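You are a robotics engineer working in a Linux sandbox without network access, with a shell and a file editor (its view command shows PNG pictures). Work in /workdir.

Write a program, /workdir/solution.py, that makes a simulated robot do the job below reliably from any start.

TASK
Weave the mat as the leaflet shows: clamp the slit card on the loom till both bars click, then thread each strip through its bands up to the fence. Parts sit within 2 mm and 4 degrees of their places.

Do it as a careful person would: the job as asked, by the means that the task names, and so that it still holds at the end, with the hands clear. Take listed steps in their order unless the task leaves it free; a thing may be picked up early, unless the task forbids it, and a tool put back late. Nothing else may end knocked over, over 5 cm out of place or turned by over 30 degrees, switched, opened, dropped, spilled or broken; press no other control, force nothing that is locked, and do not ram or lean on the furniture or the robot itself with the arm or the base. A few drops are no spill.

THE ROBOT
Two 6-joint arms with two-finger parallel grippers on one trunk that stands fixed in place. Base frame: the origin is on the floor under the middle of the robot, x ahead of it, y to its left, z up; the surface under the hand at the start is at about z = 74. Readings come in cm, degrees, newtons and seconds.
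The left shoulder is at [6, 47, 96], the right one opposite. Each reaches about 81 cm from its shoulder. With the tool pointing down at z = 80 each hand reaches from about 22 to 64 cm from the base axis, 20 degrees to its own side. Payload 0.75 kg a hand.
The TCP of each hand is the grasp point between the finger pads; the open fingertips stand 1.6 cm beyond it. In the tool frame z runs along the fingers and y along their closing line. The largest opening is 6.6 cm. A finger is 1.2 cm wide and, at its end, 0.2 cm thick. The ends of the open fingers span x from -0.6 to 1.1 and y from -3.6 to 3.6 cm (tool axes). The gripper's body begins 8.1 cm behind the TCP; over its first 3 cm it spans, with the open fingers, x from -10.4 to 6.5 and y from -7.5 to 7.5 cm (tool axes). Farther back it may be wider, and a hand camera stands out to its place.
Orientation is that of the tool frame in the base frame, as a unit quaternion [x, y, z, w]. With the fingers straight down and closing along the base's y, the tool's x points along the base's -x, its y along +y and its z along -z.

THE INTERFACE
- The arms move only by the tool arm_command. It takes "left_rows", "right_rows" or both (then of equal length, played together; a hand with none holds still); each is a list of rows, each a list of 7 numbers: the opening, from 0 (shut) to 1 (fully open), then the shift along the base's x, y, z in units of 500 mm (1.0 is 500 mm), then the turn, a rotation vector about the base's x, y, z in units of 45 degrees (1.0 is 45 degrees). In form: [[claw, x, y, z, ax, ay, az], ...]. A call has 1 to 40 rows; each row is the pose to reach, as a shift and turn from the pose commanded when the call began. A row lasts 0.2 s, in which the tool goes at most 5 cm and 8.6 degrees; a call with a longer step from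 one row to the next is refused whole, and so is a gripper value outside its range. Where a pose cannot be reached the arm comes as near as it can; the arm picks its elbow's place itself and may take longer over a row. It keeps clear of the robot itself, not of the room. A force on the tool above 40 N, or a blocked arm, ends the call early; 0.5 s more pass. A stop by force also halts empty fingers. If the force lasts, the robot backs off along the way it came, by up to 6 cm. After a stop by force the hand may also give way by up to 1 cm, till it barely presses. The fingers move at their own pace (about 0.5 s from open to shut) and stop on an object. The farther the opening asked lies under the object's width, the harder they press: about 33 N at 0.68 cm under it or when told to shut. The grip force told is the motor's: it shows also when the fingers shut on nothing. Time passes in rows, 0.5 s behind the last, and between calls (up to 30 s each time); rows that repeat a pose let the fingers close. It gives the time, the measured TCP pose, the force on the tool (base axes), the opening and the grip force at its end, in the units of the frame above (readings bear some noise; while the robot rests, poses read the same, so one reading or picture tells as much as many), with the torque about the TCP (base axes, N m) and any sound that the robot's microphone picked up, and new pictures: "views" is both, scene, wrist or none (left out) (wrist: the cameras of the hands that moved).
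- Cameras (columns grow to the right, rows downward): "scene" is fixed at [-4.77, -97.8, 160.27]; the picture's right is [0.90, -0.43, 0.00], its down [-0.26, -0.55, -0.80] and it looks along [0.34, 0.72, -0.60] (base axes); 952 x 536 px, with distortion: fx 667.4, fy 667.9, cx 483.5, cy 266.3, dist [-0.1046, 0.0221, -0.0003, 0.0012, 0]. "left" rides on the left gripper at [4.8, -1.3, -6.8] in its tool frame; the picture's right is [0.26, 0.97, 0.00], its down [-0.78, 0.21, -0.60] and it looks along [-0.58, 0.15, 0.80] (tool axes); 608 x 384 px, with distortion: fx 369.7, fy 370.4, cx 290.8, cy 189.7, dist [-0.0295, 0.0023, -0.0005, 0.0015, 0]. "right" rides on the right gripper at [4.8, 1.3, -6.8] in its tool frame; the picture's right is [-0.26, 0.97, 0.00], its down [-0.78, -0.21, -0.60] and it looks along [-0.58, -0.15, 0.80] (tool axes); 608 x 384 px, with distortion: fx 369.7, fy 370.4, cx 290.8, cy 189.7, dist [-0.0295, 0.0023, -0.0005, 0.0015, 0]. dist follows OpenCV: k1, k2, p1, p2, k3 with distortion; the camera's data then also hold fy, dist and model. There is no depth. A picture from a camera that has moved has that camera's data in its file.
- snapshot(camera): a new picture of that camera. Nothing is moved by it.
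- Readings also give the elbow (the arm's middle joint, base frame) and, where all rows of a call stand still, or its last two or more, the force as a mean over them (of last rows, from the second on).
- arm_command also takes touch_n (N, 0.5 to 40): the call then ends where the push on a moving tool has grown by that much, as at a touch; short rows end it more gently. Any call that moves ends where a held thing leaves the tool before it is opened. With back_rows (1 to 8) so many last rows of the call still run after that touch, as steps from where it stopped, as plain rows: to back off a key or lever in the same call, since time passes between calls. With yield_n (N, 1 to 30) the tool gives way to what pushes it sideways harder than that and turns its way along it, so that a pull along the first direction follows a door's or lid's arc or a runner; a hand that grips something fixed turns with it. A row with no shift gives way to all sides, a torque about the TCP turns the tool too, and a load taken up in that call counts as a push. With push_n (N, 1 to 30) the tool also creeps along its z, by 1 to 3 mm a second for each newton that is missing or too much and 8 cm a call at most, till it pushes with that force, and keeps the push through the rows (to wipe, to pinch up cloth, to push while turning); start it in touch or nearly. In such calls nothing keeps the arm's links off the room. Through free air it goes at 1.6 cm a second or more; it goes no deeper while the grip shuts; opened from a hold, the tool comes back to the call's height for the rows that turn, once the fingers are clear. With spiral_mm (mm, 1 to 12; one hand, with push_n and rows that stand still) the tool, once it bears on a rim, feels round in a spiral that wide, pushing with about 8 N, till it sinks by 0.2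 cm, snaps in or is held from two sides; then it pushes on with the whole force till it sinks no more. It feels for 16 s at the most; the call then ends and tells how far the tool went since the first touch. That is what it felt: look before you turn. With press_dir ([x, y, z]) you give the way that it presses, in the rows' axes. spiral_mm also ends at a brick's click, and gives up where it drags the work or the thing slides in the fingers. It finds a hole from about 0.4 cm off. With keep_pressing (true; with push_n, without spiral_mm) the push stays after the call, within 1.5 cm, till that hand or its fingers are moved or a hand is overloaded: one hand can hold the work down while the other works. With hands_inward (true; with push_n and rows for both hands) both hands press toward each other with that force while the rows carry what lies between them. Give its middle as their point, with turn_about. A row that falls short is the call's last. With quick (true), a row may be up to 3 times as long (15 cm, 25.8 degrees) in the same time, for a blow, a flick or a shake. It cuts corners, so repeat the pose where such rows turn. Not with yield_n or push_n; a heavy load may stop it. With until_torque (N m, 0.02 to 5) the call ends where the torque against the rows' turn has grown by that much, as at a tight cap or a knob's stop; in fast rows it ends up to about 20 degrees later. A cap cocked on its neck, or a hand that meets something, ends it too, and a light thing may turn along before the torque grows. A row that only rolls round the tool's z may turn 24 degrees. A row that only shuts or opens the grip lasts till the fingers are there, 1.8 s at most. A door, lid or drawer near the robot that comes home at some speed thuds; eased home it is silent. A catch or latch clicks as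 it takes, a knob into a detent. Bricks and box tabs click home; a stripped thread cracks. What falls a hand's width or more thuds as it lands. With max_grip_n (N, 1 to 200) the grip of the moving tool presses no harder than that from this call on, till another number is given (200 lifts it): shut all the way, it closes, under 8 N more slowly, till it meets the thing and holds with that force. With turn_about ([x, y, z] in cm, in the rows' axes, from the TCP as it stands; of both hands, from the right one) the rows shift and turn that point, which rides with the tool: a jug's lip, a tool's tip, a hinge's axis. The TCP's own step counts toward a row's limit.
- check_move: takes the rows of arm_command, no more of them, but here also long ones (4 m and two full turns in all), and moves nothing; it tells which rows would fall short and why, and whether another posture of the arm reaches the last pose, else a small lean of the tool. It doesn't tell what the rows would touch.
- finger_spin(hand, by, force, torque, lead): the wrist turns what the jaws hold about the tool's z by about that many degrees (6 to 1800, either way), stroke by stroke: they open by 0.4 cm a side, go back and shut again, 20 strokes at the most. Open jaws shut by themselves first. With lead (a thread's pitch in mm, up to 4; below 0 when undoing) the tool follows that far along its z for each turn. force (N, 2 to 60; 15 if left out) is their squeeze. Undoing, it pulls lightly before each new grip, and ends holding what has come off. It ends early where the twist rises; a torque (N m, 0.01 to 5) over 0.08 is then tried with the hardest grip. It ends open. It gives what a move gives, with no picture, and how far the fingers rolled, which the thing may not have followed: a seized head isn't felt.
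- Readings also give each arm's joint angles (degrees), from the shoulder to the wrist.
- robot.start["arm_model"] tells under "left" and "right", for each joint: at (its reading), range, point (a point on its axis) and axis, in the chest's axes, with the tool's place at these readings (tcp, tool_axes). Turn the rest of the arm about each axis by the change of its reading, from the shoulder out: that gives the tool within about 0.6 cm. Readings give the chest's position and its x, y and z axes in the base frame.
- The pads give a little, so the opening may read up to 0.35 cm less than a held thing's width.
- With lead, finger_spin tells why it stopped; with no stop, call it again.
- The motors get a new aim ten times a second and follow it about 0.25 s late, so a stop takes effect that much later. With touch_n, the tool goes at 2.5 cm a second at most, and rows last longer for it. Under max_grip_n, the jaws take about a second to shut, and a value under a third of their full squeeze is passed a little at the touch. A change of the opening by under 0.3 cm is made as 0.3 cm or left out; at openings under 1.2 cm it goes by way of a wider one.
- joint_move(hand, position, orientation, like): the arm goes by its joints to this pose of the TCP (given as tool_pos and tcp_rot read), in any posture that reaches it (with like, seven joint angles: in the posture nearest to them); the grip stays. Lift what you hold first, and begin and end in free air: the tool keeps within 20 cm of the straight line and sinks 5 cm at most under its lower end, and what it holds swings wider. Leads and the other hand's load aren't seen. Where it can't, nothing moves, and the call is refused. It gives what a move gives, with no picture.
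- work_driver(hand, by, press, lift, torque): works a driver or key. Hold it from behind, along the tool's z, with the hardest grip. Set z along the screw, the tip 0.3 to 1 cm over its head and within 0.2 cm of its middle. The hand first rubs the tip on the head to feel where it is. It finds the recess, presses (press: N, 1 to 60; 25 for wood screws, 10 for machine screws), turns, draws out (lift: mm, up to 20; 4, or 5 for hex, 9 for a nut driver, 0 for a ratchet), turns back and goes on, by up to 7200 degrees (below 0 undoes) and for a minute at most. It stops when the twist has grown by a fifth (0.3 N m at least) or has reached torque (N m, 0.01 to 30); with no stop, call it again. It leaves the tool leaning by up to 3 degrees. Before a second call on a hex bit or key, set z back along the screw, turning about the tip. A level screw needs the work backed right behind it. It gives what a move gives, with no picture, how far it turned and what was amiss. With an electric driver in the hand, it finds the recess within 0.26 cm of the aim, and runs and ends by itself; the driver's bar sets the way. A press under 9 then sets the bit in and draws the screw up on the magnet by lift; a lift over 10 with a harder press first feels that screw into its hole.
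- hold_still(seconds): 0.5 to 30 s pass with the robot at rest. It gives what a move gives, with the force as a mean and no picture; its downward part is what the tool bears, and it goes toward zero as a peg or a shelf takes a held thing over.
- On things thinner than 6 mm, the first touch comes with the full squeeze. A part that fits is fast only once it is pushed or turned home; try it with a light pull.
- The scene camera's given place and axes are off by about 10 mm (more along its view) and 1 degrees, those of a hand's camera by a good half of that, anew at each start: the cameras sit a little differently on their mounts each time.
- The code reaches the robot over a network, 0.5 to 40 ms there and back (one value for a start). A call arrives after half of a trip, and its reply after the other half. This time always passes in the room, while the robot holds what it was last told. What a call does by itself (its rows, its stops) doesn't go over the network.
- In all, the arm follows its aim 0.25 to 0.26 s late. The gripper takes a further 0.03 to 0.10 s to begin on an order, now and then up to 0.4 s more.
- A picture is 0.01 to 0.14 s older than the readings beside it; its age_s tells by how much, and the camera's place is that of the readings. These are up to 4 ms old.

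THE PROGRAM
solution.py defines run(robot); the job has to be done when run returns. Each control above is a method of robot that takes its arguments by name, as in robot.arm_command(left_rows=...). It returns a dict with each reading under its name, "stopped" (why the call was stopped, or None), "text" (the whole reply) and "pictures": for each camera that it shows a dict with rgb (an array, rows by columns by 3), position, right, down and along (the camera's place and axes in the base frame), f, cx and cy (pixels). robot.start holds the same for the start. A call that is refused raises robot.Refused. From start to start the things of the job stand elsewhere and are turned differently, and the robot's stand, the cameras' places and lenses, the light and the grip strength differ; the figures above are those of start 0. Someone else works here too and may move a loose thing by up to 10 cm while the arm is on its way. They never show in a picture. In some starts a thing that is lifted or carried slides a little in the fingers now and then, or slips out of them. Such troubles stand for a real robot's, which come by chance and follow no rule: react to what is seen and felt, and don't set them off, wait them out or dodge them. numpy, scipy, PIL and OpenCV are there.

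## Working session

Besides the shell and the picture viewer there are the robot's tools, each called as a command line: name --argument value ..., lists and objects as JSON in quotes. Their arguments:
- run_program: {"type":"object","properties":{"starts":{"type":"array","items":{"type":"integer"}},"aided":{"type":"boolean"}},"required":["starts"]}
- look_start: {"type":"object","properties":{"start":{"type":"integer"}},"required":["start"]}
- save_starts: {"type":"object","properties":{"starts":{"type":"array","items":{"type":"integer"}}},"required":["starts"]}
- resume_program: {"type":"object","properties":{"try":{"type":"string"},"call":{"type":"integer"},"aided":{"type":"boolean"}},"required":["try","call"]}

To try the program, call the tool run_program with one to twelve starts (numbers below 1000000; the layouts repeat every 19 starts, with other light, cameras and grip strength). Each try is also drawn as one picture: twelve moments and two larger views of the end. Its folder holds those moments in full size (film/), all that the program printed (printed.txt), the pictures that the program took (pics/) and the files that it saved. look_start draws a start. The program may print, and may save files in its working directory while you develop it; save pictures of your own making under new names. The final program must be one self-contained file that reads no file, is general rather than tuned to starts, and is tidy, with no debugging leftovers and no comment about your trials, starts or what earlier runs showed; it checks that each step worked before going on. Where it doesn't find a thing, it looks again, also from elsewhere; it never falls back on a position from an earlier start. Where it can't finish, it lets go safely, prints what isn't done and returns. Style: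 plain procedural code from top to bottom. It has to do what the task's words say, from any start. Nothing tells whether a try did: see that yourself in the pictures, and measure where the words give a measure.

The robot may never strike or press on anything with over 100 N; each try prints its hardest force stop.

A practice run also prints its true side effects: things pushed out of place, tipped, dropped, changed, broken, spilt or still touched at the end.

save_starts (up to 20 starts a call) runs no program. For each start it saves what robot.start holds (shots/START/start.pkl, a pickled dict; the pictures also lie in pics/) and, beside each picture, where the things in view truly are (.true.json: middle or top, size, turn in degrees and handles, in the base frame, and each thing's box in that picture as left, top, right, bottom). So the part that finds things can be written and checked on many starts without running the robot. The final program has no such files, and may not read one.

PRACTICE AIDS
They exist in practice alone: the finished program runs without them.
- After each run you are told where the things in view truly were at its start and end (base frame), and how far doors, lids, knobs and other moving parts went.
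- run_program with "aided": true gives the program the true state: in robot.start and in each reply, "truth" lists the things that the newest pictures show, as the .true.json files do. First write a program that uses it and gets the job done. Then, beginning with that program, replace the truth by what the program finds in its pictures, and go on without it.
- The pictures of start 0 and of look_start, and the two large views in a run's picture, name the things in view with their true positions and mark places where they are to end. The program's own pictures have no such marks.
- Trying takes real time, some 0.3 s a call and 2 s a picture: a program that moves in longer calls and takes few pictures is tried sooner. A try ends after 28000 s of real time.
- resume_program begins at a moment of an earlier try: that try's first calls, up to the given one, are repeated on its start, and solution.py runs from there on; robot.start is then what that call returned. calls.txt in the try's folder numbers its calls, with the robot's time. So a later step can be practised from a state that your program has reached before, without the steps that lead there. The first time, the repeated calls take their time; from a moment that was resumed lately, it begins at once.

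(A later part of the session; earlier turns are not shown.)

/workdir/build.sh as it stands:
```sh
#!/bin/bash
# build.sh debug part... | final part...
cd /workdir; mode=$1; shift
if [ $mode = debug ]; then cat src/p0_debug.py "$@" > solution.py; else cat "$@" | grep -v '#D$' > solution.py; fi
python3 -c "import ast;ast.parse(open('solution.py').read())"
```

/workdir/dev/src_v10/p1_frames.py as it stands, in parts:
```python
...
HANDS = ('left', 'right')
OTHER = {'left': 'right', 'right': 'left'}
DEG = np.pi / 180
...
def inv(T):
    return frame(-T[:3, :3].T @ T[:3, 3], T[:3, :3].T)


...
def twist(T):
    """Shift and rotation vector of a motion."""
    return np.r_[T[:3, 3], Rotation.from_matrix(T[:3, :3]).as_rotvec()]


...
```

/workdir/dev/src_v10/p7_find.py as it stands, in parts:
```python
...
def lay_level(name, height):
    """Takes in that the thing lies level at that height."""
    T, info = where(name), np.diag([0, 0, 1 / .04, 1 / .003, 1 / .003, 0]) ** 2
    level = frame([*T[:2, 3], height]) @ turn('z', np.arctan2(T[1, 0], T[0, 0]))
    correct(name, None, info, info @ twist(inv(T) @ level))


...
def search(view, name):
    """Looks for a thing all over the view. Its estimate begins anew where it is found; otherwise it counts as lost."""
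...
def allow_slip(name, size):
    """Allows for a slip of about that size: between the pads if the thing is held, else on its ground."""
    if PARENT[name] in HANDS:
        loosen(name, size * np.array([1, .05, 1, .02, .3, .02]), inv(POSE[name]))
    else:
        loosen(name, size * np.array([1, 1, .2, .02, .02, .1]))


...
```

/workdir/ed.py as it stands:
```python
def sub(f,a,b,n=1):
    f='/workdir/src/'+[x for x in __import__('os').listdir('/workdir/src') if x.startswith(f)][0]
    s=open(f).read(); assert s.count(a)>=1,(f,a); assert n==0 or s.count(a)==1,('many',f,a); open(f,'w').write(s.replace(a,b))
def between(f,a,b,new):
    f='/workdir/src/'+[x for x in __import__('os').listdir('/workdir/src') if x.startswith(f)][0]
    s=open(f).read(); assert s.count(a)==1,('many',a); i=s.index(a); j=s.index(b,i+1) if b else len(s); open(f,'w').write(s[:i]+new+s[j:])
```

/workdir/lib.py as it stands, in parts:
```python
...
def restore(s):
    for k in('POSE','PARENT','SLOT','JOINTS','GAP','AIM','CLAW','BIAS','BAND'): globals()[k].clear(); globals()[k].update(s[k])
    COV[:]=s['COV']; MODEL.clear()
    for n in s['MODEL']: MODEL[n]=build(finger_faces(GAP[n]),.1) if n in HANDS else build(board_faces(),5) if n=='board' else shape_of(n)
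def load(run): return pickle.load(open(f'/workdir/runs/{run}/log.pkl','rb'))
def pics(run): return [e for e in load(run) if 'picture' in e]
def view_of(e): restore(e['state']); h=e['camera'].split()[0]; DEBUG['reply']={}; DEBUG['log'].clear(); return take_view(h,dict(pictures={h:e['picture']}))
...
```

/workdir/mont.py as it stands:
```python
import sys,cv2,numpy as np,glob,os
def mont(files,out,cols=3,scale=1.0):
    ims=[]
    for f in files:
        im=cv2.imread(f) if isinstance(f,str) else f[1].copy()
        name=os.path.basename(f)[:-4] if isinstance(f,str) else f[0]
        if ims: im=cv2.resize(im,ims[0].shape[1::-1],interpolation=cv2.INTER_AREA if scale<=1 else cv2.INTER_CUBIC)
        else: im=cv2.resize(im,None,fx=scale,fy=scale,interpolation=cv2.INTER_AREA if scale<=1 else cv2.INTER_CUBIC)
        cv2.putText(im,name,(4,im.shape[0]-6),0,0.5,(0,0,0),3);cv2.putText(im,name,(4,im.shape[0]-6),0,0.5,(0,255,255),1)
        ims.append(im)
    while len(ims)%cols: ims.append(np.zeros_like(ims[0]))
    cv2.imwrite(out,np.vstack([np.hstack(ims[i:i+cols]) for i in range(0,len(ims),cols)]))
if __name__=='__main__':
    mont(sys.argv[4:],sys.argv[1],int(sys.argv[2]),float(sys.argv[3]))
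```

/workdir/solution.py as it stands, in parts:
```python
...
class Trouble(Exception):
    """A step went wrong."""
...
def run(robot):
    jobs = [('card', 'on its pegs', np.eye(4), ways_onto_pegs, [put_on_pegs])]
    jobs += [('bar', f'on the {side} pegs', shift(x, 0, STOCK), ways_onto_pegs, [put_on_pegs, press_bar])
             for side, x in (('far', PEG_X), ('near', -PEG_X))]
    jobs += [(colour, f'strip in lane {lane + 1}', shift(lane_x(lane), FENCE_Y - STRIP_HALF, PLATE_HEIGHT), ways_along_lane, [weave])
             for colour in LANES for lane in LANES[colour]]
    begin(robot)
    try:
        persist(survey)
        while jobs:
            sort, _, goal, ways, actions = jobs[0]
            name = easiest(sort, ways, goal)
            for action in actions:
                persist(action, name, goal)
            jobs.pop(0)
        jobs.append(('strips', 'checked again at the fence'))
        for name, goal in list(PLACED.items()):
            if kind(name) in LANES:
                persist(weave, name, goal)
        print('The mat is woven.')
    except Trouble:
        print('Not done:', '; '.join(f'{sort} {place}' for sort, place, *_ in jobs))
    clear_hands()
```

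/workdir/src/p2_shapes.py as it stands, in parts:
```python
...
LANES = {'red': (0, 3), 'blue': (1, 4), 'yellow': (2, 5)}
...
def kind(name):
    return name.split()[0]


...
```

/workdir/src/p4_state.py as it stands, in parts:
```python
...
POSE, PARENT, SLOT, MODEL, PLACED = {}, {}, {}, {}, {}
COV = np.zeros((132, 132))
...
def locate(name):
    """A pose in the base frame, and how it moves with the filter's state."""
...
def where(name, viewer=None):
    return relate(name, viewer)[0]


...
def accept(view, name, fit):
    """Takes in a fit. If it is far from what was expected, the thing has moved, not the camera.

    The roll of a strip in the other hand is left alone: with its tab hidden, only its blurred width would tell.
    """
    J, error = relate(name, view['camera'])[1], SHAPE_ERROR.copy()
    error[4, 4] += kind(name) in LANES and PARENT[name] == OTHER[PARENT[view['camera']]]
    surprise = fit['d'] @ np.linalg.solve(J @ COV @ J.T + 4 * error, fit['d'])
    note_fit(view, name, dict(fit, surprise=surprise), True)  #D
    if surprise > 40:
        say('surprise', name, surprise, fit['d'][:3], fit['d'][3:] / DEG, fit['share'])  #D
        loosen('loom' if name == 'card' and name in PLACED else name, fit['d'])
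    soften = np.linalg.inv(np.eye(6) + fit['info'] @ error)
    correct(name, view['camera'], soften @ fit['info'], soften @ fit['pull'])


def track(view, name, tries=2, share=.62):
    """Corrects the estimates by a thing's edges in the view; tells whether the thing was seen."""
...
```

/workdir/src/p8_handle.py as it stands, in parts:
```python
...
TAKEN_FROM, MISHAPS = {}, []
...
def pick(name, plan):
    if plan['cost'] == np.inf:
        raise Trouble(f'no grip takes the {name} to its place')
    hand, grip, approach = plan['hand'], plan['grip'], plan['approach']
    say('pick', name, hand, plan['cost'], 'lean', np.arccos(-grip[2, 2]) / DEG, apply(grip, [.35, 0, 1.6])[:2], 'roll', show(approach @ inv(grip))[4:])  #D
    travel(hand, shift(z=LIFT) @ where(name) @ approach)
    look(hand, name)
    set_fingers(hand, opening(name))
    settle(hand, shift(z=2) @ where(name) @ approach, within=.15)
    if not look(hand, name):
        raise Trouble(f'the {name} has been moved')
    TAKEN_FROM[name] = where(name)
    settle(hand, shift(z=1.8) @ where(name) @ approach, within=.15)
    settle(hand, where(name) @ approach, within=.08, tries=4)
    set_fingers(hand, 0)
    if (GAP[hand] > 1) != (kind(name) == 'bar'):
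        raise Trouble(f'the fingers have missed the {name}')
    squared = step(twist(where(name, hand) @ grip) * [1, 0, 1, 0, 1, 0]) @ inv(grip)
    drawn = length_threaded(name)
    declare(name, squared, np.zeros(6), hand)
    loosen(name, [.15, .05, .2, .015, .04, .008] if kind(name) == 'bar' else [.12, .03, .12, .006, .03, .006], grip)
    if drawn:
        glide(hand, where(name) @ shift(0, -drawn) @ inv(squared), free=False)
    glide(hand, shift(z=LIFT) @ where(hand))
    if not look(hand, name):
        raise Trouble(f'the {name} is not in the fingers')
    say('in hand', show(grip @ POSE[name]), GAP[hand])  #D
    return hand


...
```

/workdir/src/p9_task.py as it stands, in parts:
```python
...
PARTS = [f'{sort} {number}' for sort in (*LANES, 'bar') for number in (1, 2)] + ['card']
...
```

```bash
cd /workdir && export OPENBLAS_NUM_THREADS=1 && python3 t25.py $(cd runs; ls -d 016_* 017_* 021_start205) 2>&1 | tail -30
```

```text
16_start12 r L0 b-0 t0>1 | r L0 b2 t0>1 | b L0 b1 t0>2 | b L0 b-0 t0>0 | y L0 b0 t0>1 | y L5 b0 t0>1
16_start16 r L0 b0 t0>0 | r L20 b-0 t1>0 | b L5 b0 t0>4 H5 | b L20 b-2 t1>1 | y L15 b-1 t0>0 | y L20 b-0 t1>1
16_start18 r L0 b2 t0>2 | r L0 b1 t0>2 | b L0 b-0 t0>2 | b L0 b1 t0>2 | y L0 b0 t0>1 | y L0 b-0 t0>0
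16_start19 r L0 b2 t0>1 | r L5 b-1 t6>0 | b L0 b-0 t1>0 | b L10 b-0 t0>0 | y L0 b-0 t0>0 | y L10 b0 t0>0
16_start21 r L5 b0 t0>1 | r L20 b-0 t1>0 | b L10 b-0 t0>0 | b L25 b-1 t0>0 | y L20 b-0 t1>0 | y L35 b-1 t1>0 H2
16_start22 r L0 b0 t0>0 | r L10 b0 t0>0 | b L0 b1 t0>1 | b L15 b-0 t0>0 | y L5 b-2 t1>2 | y L20 b-1 t1>0
16_start23 r L0 b1 t1>2 | r L0 b0 t7>1 | b L0 b1 t0>5 H20 | b L0 b1 t0>1 | b L5 b-0 t0>1 | y L0 b0 t3>1 | y L10 b-0 t1>1 H1
16_start24 r L15 b0 t0>0 | r L30 b-6 t13>6 H18 | r L15 b-2 t14>0 | b L20 b-1 t1>5 H4 | b L20 b-2 t1>4 H4 | y L20 b-0 t0>0 | y L45 b0 t0>1
16_start29 r L0 b1 t1>1 | r L10 b-0 t1>1 | b L0 b-0 t0>1 | b L40 b0 t0>1 | y L0 b-0 t0>0 | y L0 b-0 t0>0
16_start34 r L0 b-0 t0>0 | r L0 b-0 t0>0 | b L0 b-1 t0>0 | b L5 b-0 t2>1 | y L0 b-0 t0>1 | y L10 b-1 t0>0
16_start36 r L0 b-0 t0>0 | r L0 b-0 t1>0 | b L0 b0 t0>0 | b L5 b2 t0>0 | y L0 b1 t1>0 | y L0 b-0 t0>1
16_start9 r L0 b0 t0>0 | r L15 b1 t16>3 | b L40 b1 t1>4 | b L15 b0 t0>1 | y L10 b-1 t0>1 | y L20 b-1 t0>0
17_start101 r L0 b0 t0>1 | r L0 b-1 t6>0 | b L45 b-4 t0>3 | b L20 b1 t1>0 | y L0 b-1 t1>1 | y L10 b-1 t0>2
17_start40 r L5 b-0 t0>0 | r L25 b-1 t1>2 | b L10 b-0 t1>1 | b L25 b-0 t1>0 | y L15 b-0 t1>2 | y L35 b-4 t0>4 H9
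17_start42 r L0 b1 t0>2 | r L0 b-1 t6>1 | b L0 b-0 t0>1 | b L5 b-1 t0>1 | y L0 b0 t1>0 | y L10 b-1 t1>1
17_start43 r L15 b-0 t1>1 | r L35 b0 t1>1 | b L20 b-2 t0>2 | b L35 b-0 t0>0 | y L20 b0 t0>7 H22 | y L20 b-1 t0>0 | y L35 b-0 t0>0
17_start47 r L0 b-1 t0>1 | r L15 b1 t16>0 | b L5 b-1 t0>1 | b L20 b-1 t0>1 | y L10 b-0 t1>1 | y L20 b-2 t0>2
17_start54 r L0 b0 t0>1 | r L20 b-0 t1>1 | b L5 b-0 t1>0 | b L20 b-1 t1>2 | y L15 b-2 t1>2 | y L20 b-3 t0>2
17_start59 r L5 b-1 t0>1 | r L25 b-1 t1>2 H2 | b L10 b0 t0>0 | b L25 b-0 t1>0 | y L15 b-1 t0>0 | y L30 b-0 t1>3
17_start62 r L15 b-0 t1>0 | r L25 b-0 t0>0 | b L15 b-0 t1>0 | b L35 b-1 t0>0 | y L20 b-0 t0>0 | y L40 b-1 t1>3
17_start66 r L0 b-1 t0>1 | r L15 b1 t16>0 | b L5 b-1 t0>1 | b L20 b2 t0>0 | y L10 b1 t0>0 | y L20 b-2 t1>2
17_start71 r L0 b-1 t0>1 | r L0 b-1 t5>1 | b L0 b-0 t0>0 | b L0 b-1 t0>0 | y L0 b-1 t0>0 | y L5 b1 t0>1
17_start77 r L0 b0 t0>1 | r L0 b1 t0>1 | b L0 b1 t0>1 | b L0 b-1 t1>4 | y L0 b-0 t0>1 | y L5 b0 t0>0
17_start83 r L0 b0 t1>1 | r L5 b0 t0>0 | b L0 b1 t0>1 | b L10 b-3 t1>1 | y L0 b-2 t0>1 | y L15 b-2 t1>2
21_start205 r L0 b1 t0>0 | r L0 b1 t0>2
```

```bash
cd /workdir && cat src/p3_edges.py
```

```text
# ---------------------------------------------------------------- fitting shapes to pictures

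def tone(rgb):
    """Log brightness and two log colour ratios: their steps hardly depend on the light."""
    mix = np.array([[.25, .25, .25], [.9, -.9, 0], [.5, .5, -1]], np.float32)
    return np.log(np.asarray(rgb, np.float32) + 40) @ mix.T


TONES = tone(list(COLOURS.values()))


def prepare(picture):
    """A view: the picture freed of lens distortion, with its camera matrix."""
    K = np.array([[picture['f'], 0, picture['cx']], [0, picture.get('fy', picture['f']), picture['cy']], [0, 0, 1]])
    rgb = np.ascontiguousarray(picture['rgb'], np.float32)
    size, lens = rgb.shape[1::-1], np.array(picture.get('dist', np.zeros(5)), float)
    maps = cv2.initUndistortRectifyMap(K, lens, None, K, size, cv2.CV_32FC1)
    rgb = cv2.remap(rgb, *maps, cv2.INTER_LINEAR, borderMode=cv2.BORDER_REPLICATE)
    return dict(rgb=cv2.GaussianBlur(rgb, (0, 0), .6), K=K, size=np.array(size), blurred={})


def project(view, points):
    K = view['K']
    return points[..., :2] / np.maximum(points[..., 2:], .1) * [K[0, 0], K[1, 1]] + K[:2, 2]


def rays(view, pixels):
    K = view['K']
    return np.c_[(pixels - K[:2, 2]) / [K[0, 0], K[1, 1]], np.ones(len(pixels))]


def in_sight(view, points):
    """Which points, given in the camera's frame, are in the picture and not behind the other arm."""
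    pixel, (centres, radii) = project(view, points), view['arm']
    square, along = np.sum(points * points, 1)[:, None], points @ centres.T
    nearest = np.clip(along / square, 0, 1)
    free = np.sum(centres * centres, 1) - 2 * nearest * along + nearest ** 2 * square > radii ** 2
    return (points[:, 2] > 1) & np.all((pixel > 4) & (pixel < view['size'] - 5), 1) & free.all(1)


def lookup(image, pixels):
    pixels = np.ascontiguousarray(pixels, np.float32)
    return cv2.remap(image, pixels, None, cv2.INTER_LINEAR, borderMode=cv2.BORDER_REPLICATE)


def cast(scene, ray):
    """Depth and material of what each ray meets first; scene lists models with their poses in the camera."""
    depth, material = np.full(len(ray), 1e4), np.zeros(len(ray), int)
    for model, T in scene:
        eye = inv(T)[:3, 3]
        r = (ray @ T[:3, :3]).astype(np.float32)
        sides = np.cross(model['a'] - eye, model['b'] - eye).astype(np.float32)
        height = np.sum(model['normal'] * (model['a'][model['first']] - eye), 1)
        face, i = np.nonzero(np.logical_and.reduceat(sides @ r.T <= 0, model['first']) & (height < -1e-6)[:, None])
        d = height[face] / np.minimum(np.sum(model['normal'][face] * r[i], 1), -1e-9)
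        order = np.argsort(-d)
        order = order[d[order] < depth[i[order]]]
        depth[i[order]], material[i[order]] = d[order], model['material'][face[order]]
    return depth, material


def edge_geometry(view, model, T, ids):
    """Pixels of edge points, their outward normals, how they move with the model, and their lengths."""
    X = model['points'][ids]
    P = apply(T, X)
    pixel = project(view, P)
    along = project(view, P + .01 * model['along'][ids] @ T[:3, :3].T) - pixel
    scale = np.linalg.norm(along, axis=1) + 1e-9
    normal = np.c_[-along[:, 1], along[:, 0]] / scale[:, None]
    z = np.maximum(P[:, 2], .1)[:, None, None]
    lens = view['K'][0, 0] / z * (T[:2, :3] - P[:, :2, None] / z * T[2, :3])
    return pixel, normal, np.concatenate([lens, np.cross(X[:, None], lens)], 2), 100 * scale * model['size'][ids]


def visible_edges(view, model, T, others):
    """The edge points that should show, with the expected step in tone; none at a crease or faint edge."""
    P = apply(T, model['points'])
    facing = np.sum(model['normal'][model['face']] * (inv(T)[:3, 3] - model['points']), 1) > 0
    ids = np.nonzero(facing & in_sight(view, P) & (model['material'][model['face']] != UNKNOWN))[0]
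    if len(ids) == 0:
        return ids, None
    pixel, normal, _, _ = edge_geometry(view, model, T, ids)
    probes = np.vstack([pixel + offset * normal for offset in (-.4, .15, 1.5)])
    depth, met = (x.reshape(3, -1) for x in cast(others + [(model, T)], rays(view, probes)))
    own = model['material'][model['face'][ids]]
    keep = (met[0] == own) & (met[1] != own) & np.all(met != UNKNOWN, 0) & (depth[1] > P[ids, 2] * .99)
    own, beyond = own[keep], met[1][keep]
    steps = TONES[own] - TONES[beyond] + 1e-6
    return ids[keep], unit(steps) * ((STUFF[own] != STUFF[beyond]) & (np.linalg.norm(steps, axis=1) > .25))[:, None]


def agreement(found, expected):
    """How well steps in tone agree, from 0 to 1. Shadows and gloss upset brightness, so hue may count alone."""
    hue = np.linalg.norm(expected[..., 1:], axis=-1)
    light, red, yellow = np.moveaxis(found, -1, 0)
    tint, in_hue = red * red + yellow * yellow, red * expected[..., 1] + yellow * expected[..., 2]
    strength = np.sqrt(light * light + tint)
    whole = np.where(expected.any(-1), light * expected[..., 0] + in_hue, .7 * strength) / (strength + .08)
    return np.maximum(np.maximum(whole, 0), (hue > .6) / (hue + .1) * in_hue / (np.sqrt(tint) + .1))


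def contrast_score(view, pixel, normal, expected, blur):
    """How well the picture's steps in tone agree with the expected ones; one row of points per guess."""
    if blur not in view['blurred']:
        view['blurred'][blur] = cv2.GaussianBlur(tone(view['rgb']), (0, 0), .6 * blur)
    image = view['blurred'][blur]
    found = lookup(image, pixel - blur * normal) - lookup(image, pixel + blur * normal)
    inside = np.all((pixel > 0) & (pixel < view['size'] - 1), -1)
    return np.mean(agreement(found, np.float32(expected)) ** 2 * inside, 1)


def find_edges(view, pixel, normal, expected, reach):
    """Offset along each normal to the best fitting edge, and how well that edge fits."""
    offsets = np.arange(-reach - 3., reach + 4)
    line = pixel[:, None] + offsets[None, :, None] * normal[:, None]
    side = (normal[:, ::-1] * [1, -1])[:, None]
    rgb = sum(lookup(view['rgb'], line + k * side) for k in (-1, 0, 1)) / 3
    tones = tone(rgb)
    steps = tones[:, :-4] - tones[:, 4:]
    light = rgb ** 1.6 / 25
    slope = np.linalg.norm(light[:, 1:-3] - light[:, 3:-1], axis=2)
    any_edge = np.maximum(.6 * agreement(steps, np.zeros(3)), .42 * slope / (slope + 20))
    fits = np.maximum(agreement(steps, expected[:, None]), any_edge)
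    fits = fits[:, 1:-1] * (slope[:, 1:-1] >= slope[:, :-2]) * (slope[:, 1:-1] > slope[:, 2:])
    best = np.argmax(fits ** 2 * np.exp(-.5 * (offsets[3:-3] / reach) ** 2), 1)
    row = np.arange(len(pixel))
    lo, mid, hi = (np.log(slope[row, best + k] + 1) for k in range(3))
    return offsets[3:-3][best] + np.clip(.5 * (hi - lo) / np.maximum(2 * mid - lo - hi, 1e-6), -.5, .5), fits[row, best]


def narrow_down(view, model, T, cov, others):
    """Draws guesses from the pose's uncertainty and narrows them down to those that fit the picture."""
    mean, spread, prior = np.zeros(6), cov * 1.5, np.linalg.inv(cov)
    for _ in range(8):
        pose = T @ step(mean)
        ids, expected = visible_edges(view, model, pose, others)
        if len(ids) < 8:
            break
        pixel, normal, J, size = edge_geometry(view, model, pose, ids)
        sigma = np.sqrt(np.median(np.einsum('nij,jk,nik->n', J, spread, J)) / 2)
        if sigma < 1.5:
            break
        some = RNG.choice(len(ids), 150, p=size / size.sum())
        guesses = RNG.normal(size=(1200 if sigma > 6 else 400, 6)) @ np.linalg.cholesky(spread).T
        moved = pixel[some] + (guesses @ J[some].reshape(-1, 6).T).reshape(len(guesses), -1, 2)
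        score = contrast_score(view, moved, normal[some], expected[some], 6 if sigma > 12 else 3 if sigma > 5 else 1.5)
        score -= .001 * np.sum((guesses + mean) @ prior * (guesses + mean), 1)
        best = guesses[np.argsort(-score)[:12]]
        mean, spread = mean + best[:5].mean(0), .7 * np.cov(best.T) + .04 * spread
    return mean


def fit_pose(view, model, T, cov, others, d):
    """Fits a model's edges to the picture near pose T with covariance cov, beginning with the correction d.

    Gives the correction, the evidence for it (info, pull), the colour, and how much edge was found: its length in
    pixels, its share of what was due outside shade and glare, and its extent against the thing's outline.
    """
    prior = np.linalg.inv(cov)
    for reach in (5, 4, 3, 2, 2):
        pose = T @ step(d)
        if reach in (5, 3):
            ids, expected = visible_edges(view, model, pose, others)
        if len(ids) < 8:
            return dict(share=0., length=0., due=0.)
        pixel, normal, J, size = edge_geometry(view, model, pose, ids)
        offset, fits = find_edges(view, pixel, normal, expected, reach)
        J, size = np.einsum('ni,nij->nj', normal, J), np.minimum(size, 10)
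        target = offset + J @ d
        for _ in range(4):
            weight = (fits > .25) * fits * size / 8 / (1 + ((target - J @ d) / (.45 * reach)) ** 2) ** 2
            info, pull = J.T @ (J * weight[:, None]), J.T @ (weight * target)
            d = np.linalg.solve(info + prior, pull)
    good = (fits > .25) & (np.abs(target - J @ d) < np.maximum(1.3, .06 * np.linalg.norm(J[:, :3], axis=1)))
    inside, outside = lookup(view['rgb'], [pixel - 4 * normal, pixel + 4 * normal])
    glare = (inside.max(1) > 245) & (outside.max(1) > 240)
    firm = size * expected.any(1) * WELL_LIT[model['material'][model['face'][ids]]] * (good | ~glare)
    sides, credit = np.trunc(model['along'][ids, 1] / .95), 10 + .08 * firm[good].sum()
    share = min((firm[good & (sides == side)].sum() + credit) / (firm[sides == side].sum() + credit) for side in (-1, 0, 1))
    DEBUG['fit'] = (pixel, good)  #D
    colour = np.average(inside, 0, 1e-6 + (model['face'][ids] == 0))
    extent = model['size'][ids[good]].sum() / model['size'][model['face'] == 0].sum()
    return dict(d=d, info=info, pull=pull, share=share, length=firm[good].sum(), due=firm.sum(), extent=extent, colour=colour)
```

```bash
cd /workdir && cat t33.py lib.py src/p0_debug.py; cat t26.py
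```

```text
import sys,re,glob,numpy as np
for r in sorted(glob.glob('runs/01[567]_start*')):
    t=open(r+'/said.txt').read()
    H=[(m[1],int(m[0]),eval(m[2])) for m in re.findall(r'HOME (\d) (\w+ \d) (\[.*\])',t)]
    groups=[]
    for n,p,v in H:
        if p==0: groups.append([n,[]])
        groups[-1][1].append(v)
    if len(groups)<12: continue
    first=groups[:6]; last=groups[-6:]
    print(r[5:].ljust(14),' | '.join('%5.2f %5.2f %5.2f'%(a[1][0][0],a[1][-1][0],b[1][-1][0]) for a,b in zip(first,last)))
import glob,sys
sys.path.insert(0,'dev')
exec(''.join(open(f).read() for f in sorted(glob.glob('/workdir/src/p[0-9]*.py'))))
from mont import mont
np.set_printoptions(precision=2,suppress=True,linewidth=200)
def restore(s):
    for k in('POSE','PARENT','SLOT','JOINTS','GAP','AIM','CLAW','BIAS','BAND'): globals()[k].clear(); globals()[k].update(s[k])
    COV[:]=s['COV']; MODEL.clear()
    for n in s['MODEL']: MODEL[n]=build(finger_faces(GAP[n]),.1) if n in HANDS else build(board_faces(),5) if n=='board' else shape_of(n)
def load(run): return pickle.load(open(f'/workdir/runs/{run}/log.pkl','rb'))
def pics(run): return [e for e in load(run) if 'picture' in e]
def view_of(e): restore(e['state']); h=e['camera'].split()[0]; DEBUG['reply']={}; DEBUG['log'].clear(); return take_view(h,dict(pictures={h:e['picture']}))
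def bgr(v): return np.ascontiguousarray(v['rgb'][:,:,::-1].clip(0,255).astype(np.uint8))

import json
class Stub:
    def __init__(s,n): s.start=pickle.load(open(f'/workdir/shots/{n}/start.pkl','rb')); s.truth=json.load(open(f'/workdir/shots/{n}/pics/000_scene.true.json'))['things']
    def joint_move(s,**k): return s.start
def fresh(n):
    for d in(POSE,PARENT,SLOT,MODEL,JOINTS,GAP,PLACED): d.clear()
    COV[:]=0; DEBUG['log'].clear(); r=Stub(n); begin(r); return r
import pickle, time, os, copy
DEBUG = dict(log=[], n=0, t=0, view=None, save=True)
def say(*a):
    print('%6.1f'%DEBUG['t'], '#%d'%DEBUG['n'], *[np.round(x,2).tolist() if isinstance(x,(np.ndarray,float)) else x for x in a],file=open('said.txt','a') if not os.path.exists('fake.py') else None)
def note_reply(reply):
    DEBUG['t']=reply['time']; DEBUG['n']+=bool(DEBUG['log'])
    DEBUG['log'].append(dict(n=DEBUG['n'],r={k:v for k,v in reply.items() if k!='pictures'},aim=dict(AIM),q=dict(JOINTS),bias=dict(BIAS),band=dict(BAND)))
    DEBUG['reply']=reply
    for l in reply['text'].split('\n'):
        if not l.startswith(('time','left_','right_','chest','stops so far','left joints','right joints')) and l.strip(): say('TEXT',l[:200])
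def note_view(view,picture):
    DEBUG['n']+= not any(picture is p for p in (DEBUG['reply'].get('pictures') or {}).values())
    view['id']=len(DEBUG['log'])
    DEBUG['log'].append(dict(n=DEBUG['n'],camera=view['camera'],picture=picture,fits=[],state=dump_state()))
def dump_state():
    return dict(POSE=dict(POSE),PARENT=dict(PARENT),SLOT=dict(SLOT),COV=COV.copy(),JOINTS=dict(JOINTS),GAP=dict(GAP),MODEL=list(MODEL),AIM=dict(AIM),CLAW=dict(CLAW),BIAS=dict(BIAS),BAND=dict(BAND))
def note_fit(view,name,fit,seen):
    if fit['due']==0: return
    DEBUG['log'][view['id']]['fits'].append(dict(name=name,seen=seen,**fit))
def finish_log():
    pickle.dump(DEBUG['log'],open('log.pkl','wb'))
def show(T):
    d=twist(T); return np.r_[d[:3],d[3:]/DEG]
import lib,sys
from lib import *
lib.say=lambda *a:0
# roll correction (deg) and its prior sigma for each fit of a held strip
for run in sys.argv[1:]:
    out=[];last=None
    for i,e in enumerate(pics(run)):
        for f in e['fits']:
            n=f['name']
            if kind(n) in LANES and e['state']['PARENT'].get(n) in HANDS and 'd' in f:
                restore(e['state']); J=relate(n,e['camera'])[1]; s=np.sqrt((J@COV@J.T)[4,4])/DEG
                if n!=last: out.append('\n   '+n+' @%d'%i); last=n
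                own=e['camera'].split()[0]==PARENT[n]
                out.append('%s%.1f(%.1f)%s'%('o' if own else 'X',f['d'][4]/DEG,s,'' if f['seen'] else '!'))
    print(run,' '.join(out))
```

```bash
cd /workdir && cat > t35.py <<'EOF'
import lib,sys,re
from lib import *
lib.say=lambda *a:0
# per threading attempt: believed change of roll in the hand since the grip, against the true tilt
for run in sys.argv[1:]:
    log=load(run)
    L={e['n']:e['r']['truth'] for e in log if 'r' in e and e['r'].get('truth')}
    def tilt(n,col):
        for k in (n,n-1,n-2,n-3):
            if k in L:
                t=L[k]; t=t['things'] if isinstance(t,dict) else t
                c=[x for x in t if col in x['name'] and 'strip' in x['name'] and x['centre'][2]>77.5]
                if c: return min(c,key=lambda x:x['centre'][1])['tilt']
    P=[e for e in log if 'picture' in e]
    lines=open(f'runs/{run}/said.txt').read().split('\n')
    firsts=[int(re.search(r'#(\d+)',b).group(1)) for a,b in zip(lines,lines[1:]) if ' slide ' in b and ' settle ' in a]
    out=[]
    for n in firsts:
        nxt=[i for i,e in enumerate(P) if e['n']>n]
        if not nxt: continue
        i=nxt[0]; s=P[i]['state']
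        held=[k for k in s['PARENT'] if kind(k) in LANES and s['PARENT'][k] in HANDS]
        if not held: continue
        k=held[0]; j=i
        while P[j-1]['state']['PARENT'][k] in HANDS: j-=1
        d=twist(inv(P[j]['state']['POSE'][k])@s['POSE'][k])
        restore(P[j-1]['state']); r0=np.arcsin(where(k)[2,0])/DEG
        out.append('%s%.0f,%.1f:%s'%(k[0],-r0,d[4]/DEG,tilt(n-1,kind(k))))
    print(run[1:],' '.join(out))
EOF
export OPENBLAS_NUM_THREADS=1 && python3 t35.py $(cd runs; ls -d 017_* 021_start205) 2>&1 | tail -30
```

```text
17_start101 r0,1.1:1 r-1,-0.6:0 b0,-3.9:3 b-3,1.6:0 y-0,-0.6:1 y3,-0.7:2
17_start40 r-0,-0.3:0 r-0,-1.5:2 b0,-0.5:1 b0,-0.3:0 y-1,-0.7:2 y0,-4.0:4 y0,-4.5:4 y0,-4.5:3
17_start42 r-0,1.5:2 r1,-0.8:1 b-0,1.1:1 b0,-1.2:1 y-2,1.6:0 y-0,-2.0:1
17_start43 r0,-0.4:1 r0,-0.1:1 b-0,-1.5:2 b0,-0.4:0 y7,0.6:7 y7,0.7:7 y7,1.0:6 y1,-1.2:0 y0,-0.3:0
17_start47 r2,-1.6:1 r15,1.1:0 b0,-1.2:1 b0,-1.0:1 y1,-0.3:1 y-0,-1.8:2
17_start54 r0,0.6:1 r0,-0.2:1 b0,0.1:0 b3,-0.6:2 y0,-2.1:2 y-0,-3.1:2
17_start59 r0,-1.3:1 r-0,-1.8:2 b-0,0.3:0 b-0,-0.6:0 y-0,-0.6:0 y-0,-0.4:3
17_start62 r-0,-0.4:0 r-0,-0.2:0 b-0,-0.7:0 b0,-0.6:0 y0,-0.2:0 y0,-2.0:3
17_start66 r2,-1.2:1 r15,1.2:0 b0,-1.1:1 b0,-0.4:0 y-0,0.0:0 y-0,-1.9:2
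17_start71 r0,-0.9:1 r1,-1.2:1 b0,0.3:0 b2,-0.4:0 y5,-1.7:0 y-0,0.8:1
17_start77 r0,0.7:1 r0,0.4:1 b0,0.9:1 b-4,-1.2:4 y-0,-0.3:1 y-0,0.4:0
17_start83 r0,0.9:1 r0,0.2:0 b0,1.5:1 b2,-3.1:1 y5,-3.4:1 y-0,-2.4:2
21_start205 r-1,1.3:0 r0,1.5:2
```

```bash
cd /workdir && python3 - <<'EOF'
from ed import *
sub('p4',"The roll of a strip in the other hand is left alone: with its tab hidden, only its blurred width would tell.","The roll of a held strip is left alone: with its tab hidden, only its blurred width would tell.")
sub('p4',"kind(name) in LANES and PARENT[name] == OTHER[PARENT[view['camera']]]","kind(name) in LANES and PARENT[name] in HANDS")
sub('p7',"[1, .05, 1, .02, .3, .02]), inv(POSE[name]))","[1, .05, 1, .02, .02 if kind(name) in LANES else .3, .02]), inv(POSE[name]))")
sub('p8',"[.12, .03, .12, .006, .03, .006], grip)","[.12, .03, .12, .006, .01, .006], grip)")
sub('p8',"""    TAKEN_FROM[name] = where(name)
""","""    if kind(name) in LANES and abs(where(name)[2, 1]) < 2 * DEG:
        lay_level(name, where(name)[2, 3])
    TAKEN_FROM[name] = where(name)
""")
EOF
cat > t36.py <<'EOF'
import lib,sys,re
from lib import *
lib.say=lambda *a:0
# believed roll/pitch (with sigmas) of things just before the grip; for the card the change in the hand
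for run in sys.argv[1:]:
    P=pics(run); out=[]
    for j in range(1,len(P)):
        a,b=P[j-1]['state'],P[j]['state']
        for k in b['PARENT']:
            if k in PARTS and kind(k)!='bar' and b['PARENT'][k] in HANDS and a['PARENT'].get(k) not in HANDS:
                v=view_of(P[j-1]); track(v,k)
                T,J=locate(k); s=np.sqrt(np.diag(J@COV@J.T))/DEG
                if k=='card':
                    i=j
                    while P[i+1]['state']['PARENT'][k] in HANDS: i+=1
                    out.append('card %s'%(twist(inv(b['POSE'][k])@P[i-1]['state']['POSE'][k])[3:]/DEG).round(1))
                elif max(abs(T[2,:2]))>1*DEG:
                    o='%s r%.1f(%.1f) p%.1f(%.1f)'%(k[0],-T[2,0]/DEG,s[4],T[2,1]/DEG,s[3])
                    if abs(T[2,1])<2*DEG: lay_level(k,T[2,3]); o+='>%.1f'%(-where(k)[2,0]/DEG)
                    out.append(o)
    print(run[1:],' | '.join(out))
EOF
export OPENBLAS_NUM_THREADS=1 && python3 t36.py $(cd runs; ls -d 017_* 021_start205) 2>&1 | tail -30
```

```text
17_start101 card [-0.1  0.4 -0.1] | r r-0.3(0.7) p5.8(0.2) | b r-1.7(1.0) p0.3(0.3)>-0.0 | y r2.2(1.1) p0.3(0.4)>0.1
17_start40 card [ 0.1  0.2 -0. ] | y r-1.2(0.6) p0.1(0.2)>-0.1 | y r1.8(0.5) p-0.5(0.4)>0.2
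17_start42 card [ 0.6  0.4 -0.1] | r r1.8(0.7) p6.7(0.3) | y r-1.7(1.0) p-0.3(0.3)>-0.1
17_start43 card [-0.1  0.2  0.1] | r r-13.2(0.7) p3.6(0.3) | b r-2.8(0.7) p0.1(0.2)>-0.1 | y r6.5(1.0) p0.4(0.3)>0.2
17_start47 card [0.1 0.3 0. ] | r r2.1(0.8) p-0.1(0.2)>0.1 | r r14.7(0.8) p1.9(0.2)>0.6
17_start54 card [ 0.2  0.2 -0.1] | b r2.6(0.8) p-0.0(0.3)>0.1
17_start59 card [0.4 0.3 0. ] | y r-2.3(0.8) p-0.0(0.4)>-0.1
17_start62 card [0.5 0.2 0.1] | r r-12.7(0.7) p3.5(0.3) | b r-2.7(0.8) p0.1(0.2)>-0.1
17_start66 card [ 0.3  0.3 -0. ] | r r1.9(0.8) p0.0(0.3)>0.1 | r r14.9(0.8) p2.0(0.2)
17_start71 card [0.  0.3 0. ] | r r0.7(0.8) p-5.0(0.4) | y r1.3(1.0) p-0.1(0.3)>0.0
17_start77 card [ 0.2  0.3 -0.1] | b r-2.3(1.2) p0.8(0.5)>-0.0
17_start83 card [0.3 0.4 0. ] | b r1.9(0.8) p0.4(0.4)>0.1 | y r4.2(0.8) p-0.1(0.2)>0.2
21_start205 card [-0.   0.3  0. ] | r r-1.0(0.4) p0.1(0.2)>-0.1
```

```bash
cd /workdir && python3 - <<'EOF'
from ed import *
sub('p8',"""    if kind(name) in LANES and abs(where(name)[2, 1]) < 2 * DEG:
""","""    if kind(name) in LANES and np.all(np.abs(where(name)[2, :2]) < [9 * DEG, 1.2 * DEG]):
""")
EOF
cp -r src dev/src_v11 && ./build.sh debug src/p[1-9]*.py && python3 - <<'EOF'
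s=open('/workdir/solution.py').read()
assert s.count("            jobs.pop(0)\n")==1
open('/workdir/solution.py','w').write(s.replace("            jobs.pop(0)\n","            jobs.pop(0)\n            if len(jobs) <= 6: raise Trouble('enough')\n"))
EOF
```

```text
(no output)
```

run_program --starts '[211,230,249,268,287,34]' --aided true

```text
start 211: the program ran to its end; ended at 521 s after 230 calls; force stops 0; side effects: none; picture: runs/023_start211/film.png
truly, at the start (base frame, cm): slit card middle [55.5, 19.6, 75.9], turned -88.0 degrees; red card strip middle [56.4, -22.6, 75.9], turned -88.0 degrees; blue card strip middle [42.0, -22.6, 75.9], turned -90.0 degrees; yellow card strip middle [66.0, -22.6, 75.9], turned -92.0 degrees; red card strip middle [46.8, -22.6, 75.9], turned -88.0 degrees; blue card strip middle [61.2, -22.6, 75.9], turned -90.0 degrees; yellow card strip middle [34.7, -16.7, 75.0], turned 100.0 degrees; clamp bar middle [71.0, 19.6, 75.6], turned -93.0 degrees; clamp bar middle [71.0, -22.4, 75.6], turned -87.0 degrees; weaving loom middle [55.5, -1.9, 76.9], turned -90.0 degrees; yellow painting t-shirt middle [68.2, -42.5, 79.2], its own corners (two of the hem, then the upper outer ends) [[79.2, -40.0, 79.5], [78.9, -47.5, 78.9], [71.0, -49.2, 79.1], [71.2, -36.2, 79.2]], the middle of its top edge [79.3, -42.3, 79.1], 28% lying open; folded yellow t-shirt middle [69.0, -43.4, 77.1], turned -89.0 degrees; folded yellow t-shirt middle [70.0, -43.0, 75.0], turned -91.0 degrees; weaving board middle [66.5, -1.4, 74.4], turned -90.0 degrees
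truly, at the end (base frame, cm): slit card middle [55.5, -1.4, 78.7], turned -90.0 degrees; red card strip middle [56.4, -22.6, 75.9], turned -88.0 degrees; blue card strip middle [42.0, -22.6, 75.9], turned -90.0 degrees; yellow card strip middle [66.0, -22.6, 75.9], turned -92.0 degrees; red card strip middle [46.8, -22.6, 75.9], turned -88.0 degrees; blue card strip middle [61.2, -22.6, 75.9], turned -90.0 degrees; yellow card strip middle [34.7, -16.7, 75.0], turned 100.0 degrees; clamp bar middle [64.1, -1.4, 78.6], turned 90.0 degrees; clamp bar middle [46.9, -1.4, 78.6], turned -90.0 degrees; yellow painting t-shirt middle [68.2, -42.5, 79.2], its own corners (two of the hem, then the upper outer ends) [[79.2, -40.0, 79.5], [78.9, -47.5, 78.9], [71.0, -49.2, 79.1], [71.2, -36.2, 79.2]], the middle of its top edge [79.3, -42.3, 79.1], 28% lying open
Not done: red strip in lane 1; red strip in lane 4; blue strip in lane 2; blue strip in lane 5; yellow strip in lane 3; yellow strip in lane 6

start 230: the program ran to its end; ended at 692 s after 248 calls; force stops 0; side effects: none; picture: runs/023_start230/film.png
truly, at the start (base frame, cm): slit card middle [55.5, 19.6, 75.9], turned -88.0 degrees; red card strip middle [56.4, -22.6, 75.9], turned -88.0 degrees; blue card strip middle [42.0, -22.6, 75.9], turned -90.0 degrees; yellow card strip middle [66.0, -22.6, 75.9], turned -92.0 degrees; red card strip middle [46.8, -22.6, 75.9], turned -88.0 degrees; blue card strip middle [61.2, -22.6, 75.9], turned -90.0 degrees; yellow card strip middle [34.7, -16.6, 75.0], turned 100.0 degrees; clamp bar middle [71.0, 19.6, 75.6], turned -93.0 degrees; clamp bar middle [71.0, -22.4, 75.6], turned -87.0 degrees; weaving loom middle [55.5, -1.9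, 76.9], turned -90.0 degrees; weaving board middle [66.5, -1.4, 74.4], turned -90.0 degrees
truly, at the end (base frame, cm): slit card middle [55.5, -1.4, 78.7], turned -90.0 degrees; red card strip middle [56.4, -22.6, 75.9], turned -88.0 degrees; blue card strip middle [42.0, -22.6, 75.9], turned -90.0 degrees; yellow card strip middle [66.0, -22.6, 75.9], turned -92.0 degrees; red card strip middle [46.8, -22.6, 75.9], turned -88.0 degrees; blue card strip middle [61.2, -22.6, 75.9], turned -90.0 degrees; yellow card strip middle [34.7, -16.6, 75.0], turned 100.0 degrees; clamp bar middle [64.1, -1.4, 78.6], turned -90.0 degrees; clamp bar middle [46.9, -1.4, 78.6], turned -90.0 degrees; yellow painting t-shirt middle [68.2, -42.5, 79.2], its own corners (two of the hem, then the upper outer ends) [[79.2, -40.0, 79.5], [78.9, -47.5, 78.9], [71.0, -49.2, 79.1], [71.3, -36.2, 79.2]], the middle of its top edge [79.3, -42.3, 79.1], 28% lying open
Not done: red strip in lane 1; red strip in lane 4; blue strip in lane 2; blue strip in lane 5; yellow strip in lane 3; yellow strip in lane 6

start 249: the program ran to its end; ended at 545 s after 218 calls; force stops 0; side effects: none; picture: runs/023_start249/film.png
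truly, at the start (base frame, cm): slit card middle [55.5, 19.6, 75.9], turned -88.0 degrees; red card strip middle [56.4, -22.6, 75.9], turned -88.0 degrees; blue card strip middle [42.0, -22.6, 75.9], turned -90.0 degrees; yellow card strip middle [66.0, -22.6, 75.9], turned -92.0 degrees; red card strip middle [46.8, -22.6, 75.9], turned -88.0 degrees; blue card strip middle [61.2, -22.6, 75.9], turned -90.0 degrees; yellow card strip middle [34.7, -16.7, 75.0], turned 100.0 degrees; clamp bar middle [71.0, 19.6, 75.6], turned -93.0 degrees; clamp bar middle [71.0, -22.4, 75.6], turned -87.0 degrees; weaving loom middle [55.5, -1.9, 76.9], turned -90.0 degrees; weaving board middle [66.5, -1.4, 74.4], turned -90.0 degrees
truly, at the end (base frame, cm): slit card middle [55.5, -1.4, 78.7], turned -90.0 degrees; red card strip middle [56.4, -22.6, 75.9], turned -88.0 degrees; blue card strip middle [42.0, -22.6, 75.9], turned -90.0 degrees; yellow card strip middle [66.0, -22.6, 75.9], turned -92.0 degrees; red card strip middle [46.8, -22.6, 75.9], turned -88.0 degrees; blue card strip middle [61.2, -22.6, 75.9], turned -90.0 degrees; yellow card strip middle [34.7, -16.7, 75.0], turned 100.0 degrees; clamp bar middle [64.1, -1.4, 78.6], turned -90.0 degrees; clamp bar middle [46.9, -1.4, 78.6], turned -90.0 degrees; yellow painting t-shirt middle [68.2, -42.5, 79.2], its own corners (two of the hem, then the upper outer ends) [[79.2, -40.0, 79.5], [78.9, -47.5, 78.9], [71.0, -49.2, 79.1], [71.2, -36.2, 79.2]], the middle of its top edge [79.3, -42.3, 79.1], 28% lying open
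Not done: red strip in lane 1; red strip in lane 4; blue strip in lane 2; blue strip in lane 5; yellow strip in lane 3; yellow strip in lane 6

start 268: the program ran to its end; ended at 646 s after 281 calls; force stops 0; side effects: none; picture: runs/023_start268/film.png
truly, at the start (base frame, cm): slit card middle [55.5, 19.6, 75.9], turned -88.0 degrees; red card strip middle [56.4, -22.6, 75.9], turned -88.0 degrees; blue card strip middle [42.0, -22.6, 75.9], turned -90.0 degrees; yellow card strip middle [66.0, -22.6, 75.9], turned -92.0 degrees; red card strip middle [46.8, -22.6, 75.9], turned -88.0 degrees; blue card strip middle [61.2, -22.6, 75.9], turned -90.0 degrees; yellow card strip middle [34.7, -16.6, 75.0], turned 100.0 degrees; clamp bar middle [71.0, 19.6, 75.6], turned -93.0 degrees; clamp bar middle [71.0, -22.4, 75.6], turned -87.0 degrees; weaving loom middle [55.5, -1.9, 76.9], turned -90.0 degrees; yellow painting t-shirt middle [68.2, -42.5, 79.2], its own corners (two of the hem, then the upper outer ends) [[79.2, -40.0, 79.5], [78.9, -47.5, 78.9], [71.0, -49.2, 79.1], [71.3, -36.2, 79.2]], the middle of its top edge [79.3, -42.3, 79.1], 28% lying open; weaving board middle [66.5, -1.4, 74.4], turned -90.0 degrees; folded yellow t-shirt middle [69.0, -43.4, 77.1], turned -89.0 degrees; folded yellow t-shirt middle [70.0, -43.0, 75.0], turned -91.0 degrees
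truly, at the end (base frame, cm): slit card middle [55.5, -1.4, 78.7], turned -90.0 degrees; red card strip middle [56.4, -22.6, 75.9], turned -88.0 degrees; blue card strip middle [42.0, -22.6, 75.9], turned -90.0 degrees; yellow card strip middle [66.0, -22.6, 75.9], turned -92.0 degrees; red card strip middle [46.8, -22.6, 75.9], turned -88.0 degrees; blue card strip middle [61.2, -22.6, 75.9], turned -90.0 degrees; yellow card strip middle [34.7, -16.6, 75.0], turned 100.0 degrees; clamp bar middle [64.1, -1.4, 78.6], turned -90.0 degrees; clamp bar middle [46.9, -1.4, 78.6], turned -90.0 degrees; yellow painting t-shirt middle [68.2, -42.5, 79.2], its own corners (two of the hem, then the upper outer ends) [[79.2, -40.0, 79.5], [78.9, -47.5, 78.9], [71.0, -49.2, 79.1], [71.3, -36.2, 79.2]], the middle of its top edge [79.3, -42.3, 79.1], 28% lying open
Mishap: the card has been moved
Mishap: the bar 1 is not to be seen at the loom
Not done: red strip in lane 1; red strip in lane 4; blue strip in lane 2; blue strip in lane 5; yellow strip in lane 3; yellow strip in lane 6

start 287: the program ran to its end; ended at 583 s after 241 calls; force stops 0; side effects: none; picture: runs/023_start287/film.png
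truly, at the start (base frame, cm): slit card middle [55.5, 19.6, 75.9], turned -88.0 degrees; red card strip middle [56.4, -22.6, 75.9], turned -88.0 degrees; blue card strip middle [42.0, -22.6, 75.9], turned -90.0 degrees; yellow card strip middle [66.0, -22.6, 75.9], turned -92.0 degrees; red card strip middle [46.8, -22.6, 75.9], turned -88.0 degrees; blue card strip middle [61.2, -22.6, 75.9], turned -90.0 degrees; yellow card strip middle [34.7, -16.7, 75.0], turned 100.0 degrees; clamp bar middle [71.0, 19.6, 75.6], turned -93.0 degrees; clamp bar middle [71.0, -22.4, 75.6], turned -87.0 degrees; yellow painting t-shirt middle [68.2, -42.5, 79.2], its own corners (two of the hem, then the upper outer ends) [[79.2, -40.0, 79.5], [78.9, -47.5, 78.9], [71.0, -49.2, 79.1], [71.2, -36.2, 79.2]], the middle of its top edge [79.3, -42.3, 79.1], 28% lying open; weaving loom middle [55.5, -1.9, 76.9], turned -90.0 degrees; folded yellow t-shirt middle [69.0, -43.4, 77.1], turned -89.0 degrees; folded yellow t-shirt middle [70.0, -43.0, 75.0], turned -91.0 degrees; white wavy ring middle [64.0, -61.8, 74.5], turned -38.0 degrees; weaving board middle [66.5, -1.4, 74.4], turned -90.0 degrees
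truly, at the end (base frame, cm): slit card middle [55.5, -1.4, 78.7], turned -90.0 degrees; red card strip middle [56.4, -22.6, 75.9], turned -88.0 degrees; blue card strip middle [42.0, -22.6, 75.9], turned -90.0 degrees; yellow card strip middle [66.0, -22.6, 75.9], turned -92.0 degrees; red card strip middle [46.8, -22.6, 75.9], turned -88.0 degrees; blue card strip middle [61.2, -22.6, 75.9], turned -90.0 degrees; yellow card strip middle [34.7, -16.7, 75.0], turned 100.0 degrees; clamp bar middle [64.1, -1.4, 78.6], turned -90.0 degrees; clamp bar middle [46.9, -1.4, 78.6], turned -90.0 degrees; yellow painting t-shirt middle [68.2, -42.5, 79.2], its own corners (two of the hem, then the upper outer ends) [[79.2, -40.0, 79.5], [78.9, -47.5, 78.9], [71.0, -49.2, 79.1], [71.2, -36.2, 79.2]], the middle of its top edge [79.3, -42.3, 79.1], 28% lying open
Not done: red strip in lane 1; red strip in lane 4; blue strip in lane 2; blue strip in lane 5; yellow strip in lane 3; yellow strip in lane 6

start 34: the program ran to its end; ended at 508 s after 217 calls; force stops 0; side effects: none; picture: runs/023_start34/film.png
truly, at the start (base frame, cm): slit card middle [50.5, 14.6, 75.9], turned -88.0 degrees; red card strip middle [51.4, -27.6, 75.9], turned -88.0 degrees; blue card strip middle [34.7, -28.4, 75.9], turned 96.0 degrees; yellow card strip middle [61.0, -27.6, 75.9], turned -92.0 degrees; red card strip middle [41.8, -27.6, 75.9], turned -88.0 degrees; blue card strip middle [29.0, -26.6, 75.0], turned 89.0 degrees; yellow card strip middle [46.6, -27.6, 75.9], turned -92.0 degrees; clamp bar middle [69.9, 20.4, 75.6], turned -157.0 degrees; clamp bar middle [66.0, -27.4, 75.6], turned -87.0 degrees; weaving loom middle [50.5, -6.9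, 76.9], turned -90.0 degrees; yellow painting t-shirt middle [63.2, -47.5, 79.2], its own corners (two of the hem, then the upper outer ends) [[74.2, -45.0, 79.5], [73.9, -52.5, 78.9], [66.0, -54.2, 79.1], [66.2, -41.2, 79.2]], the middle of its top edge [74.3, -47.3, 79.1], 28% lying open; weaving board middle [61.5, -6.4, 74.4], turned -90.0 degrees; folded yellow t-shirt middle [64.0, -48.4, 77.1], turned -89.0 degrees; folded yellow t-shirt middle [65.0, -48.0, 75.0], turned -91.0 degrees; white wavy ring middle [59.0, -66.8, 74.5], turned -38.0 degrees
truly, at the end (base frame, cm): slit card middle [50.5, -6.4, 78.7], turned -90.0 degrees; red card strip middle [51.4, -27.6, 75.9], turned -88.0 degrees; blue card strip middle [34.7, -28.4, 75.9], turned 96.0 degrees; yellow card strip middle [61.0, -27.6, 75.9], turned -92.0 degrees; red card strip middle [41.8, -27.6, 75.9], turned -88.0 degrees; blue card strip middle [29.0, -26.6, 75.0], turned 89.0 degrees; yellow card strip middle [46.6, -27.6, 75.9], turned -92.0 degrees; clamp bar middle [41.9, -6.4, 78.6], turned 90.0 degrees; clamp bar middle [59.1, -6.5, 78.6], turned -90.0 degrees; yellow painting t-shirt middle [63.2, -47.5, 79.2], its own corners (two of the hem, then the upper outer ends) [[74.2, -45.0, 79.5], [73.9, -52.5, 78.9], [66.0, -54.2, 79.1], [66.2, -41.2, 79.2]], the middle of its top edge [74.3, -47.3, 79.1], 28% lying open; folded yellow t-shirt middle [64.0, -48.4, 77.1], turned -89.0 degrees; folded yellow t-shirt middle [65.0, -48.0, 75.0], turned -91.0 degrees; weaving loom middle [50.5, -6.9, 76.9], turned -90.0 degrees
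Not done: red strip in lane 1; red strip in lane 4; blue strip in lane 2; blue strip in lane 5; yellow strip in lane 3; yellow strip in lane 6
```

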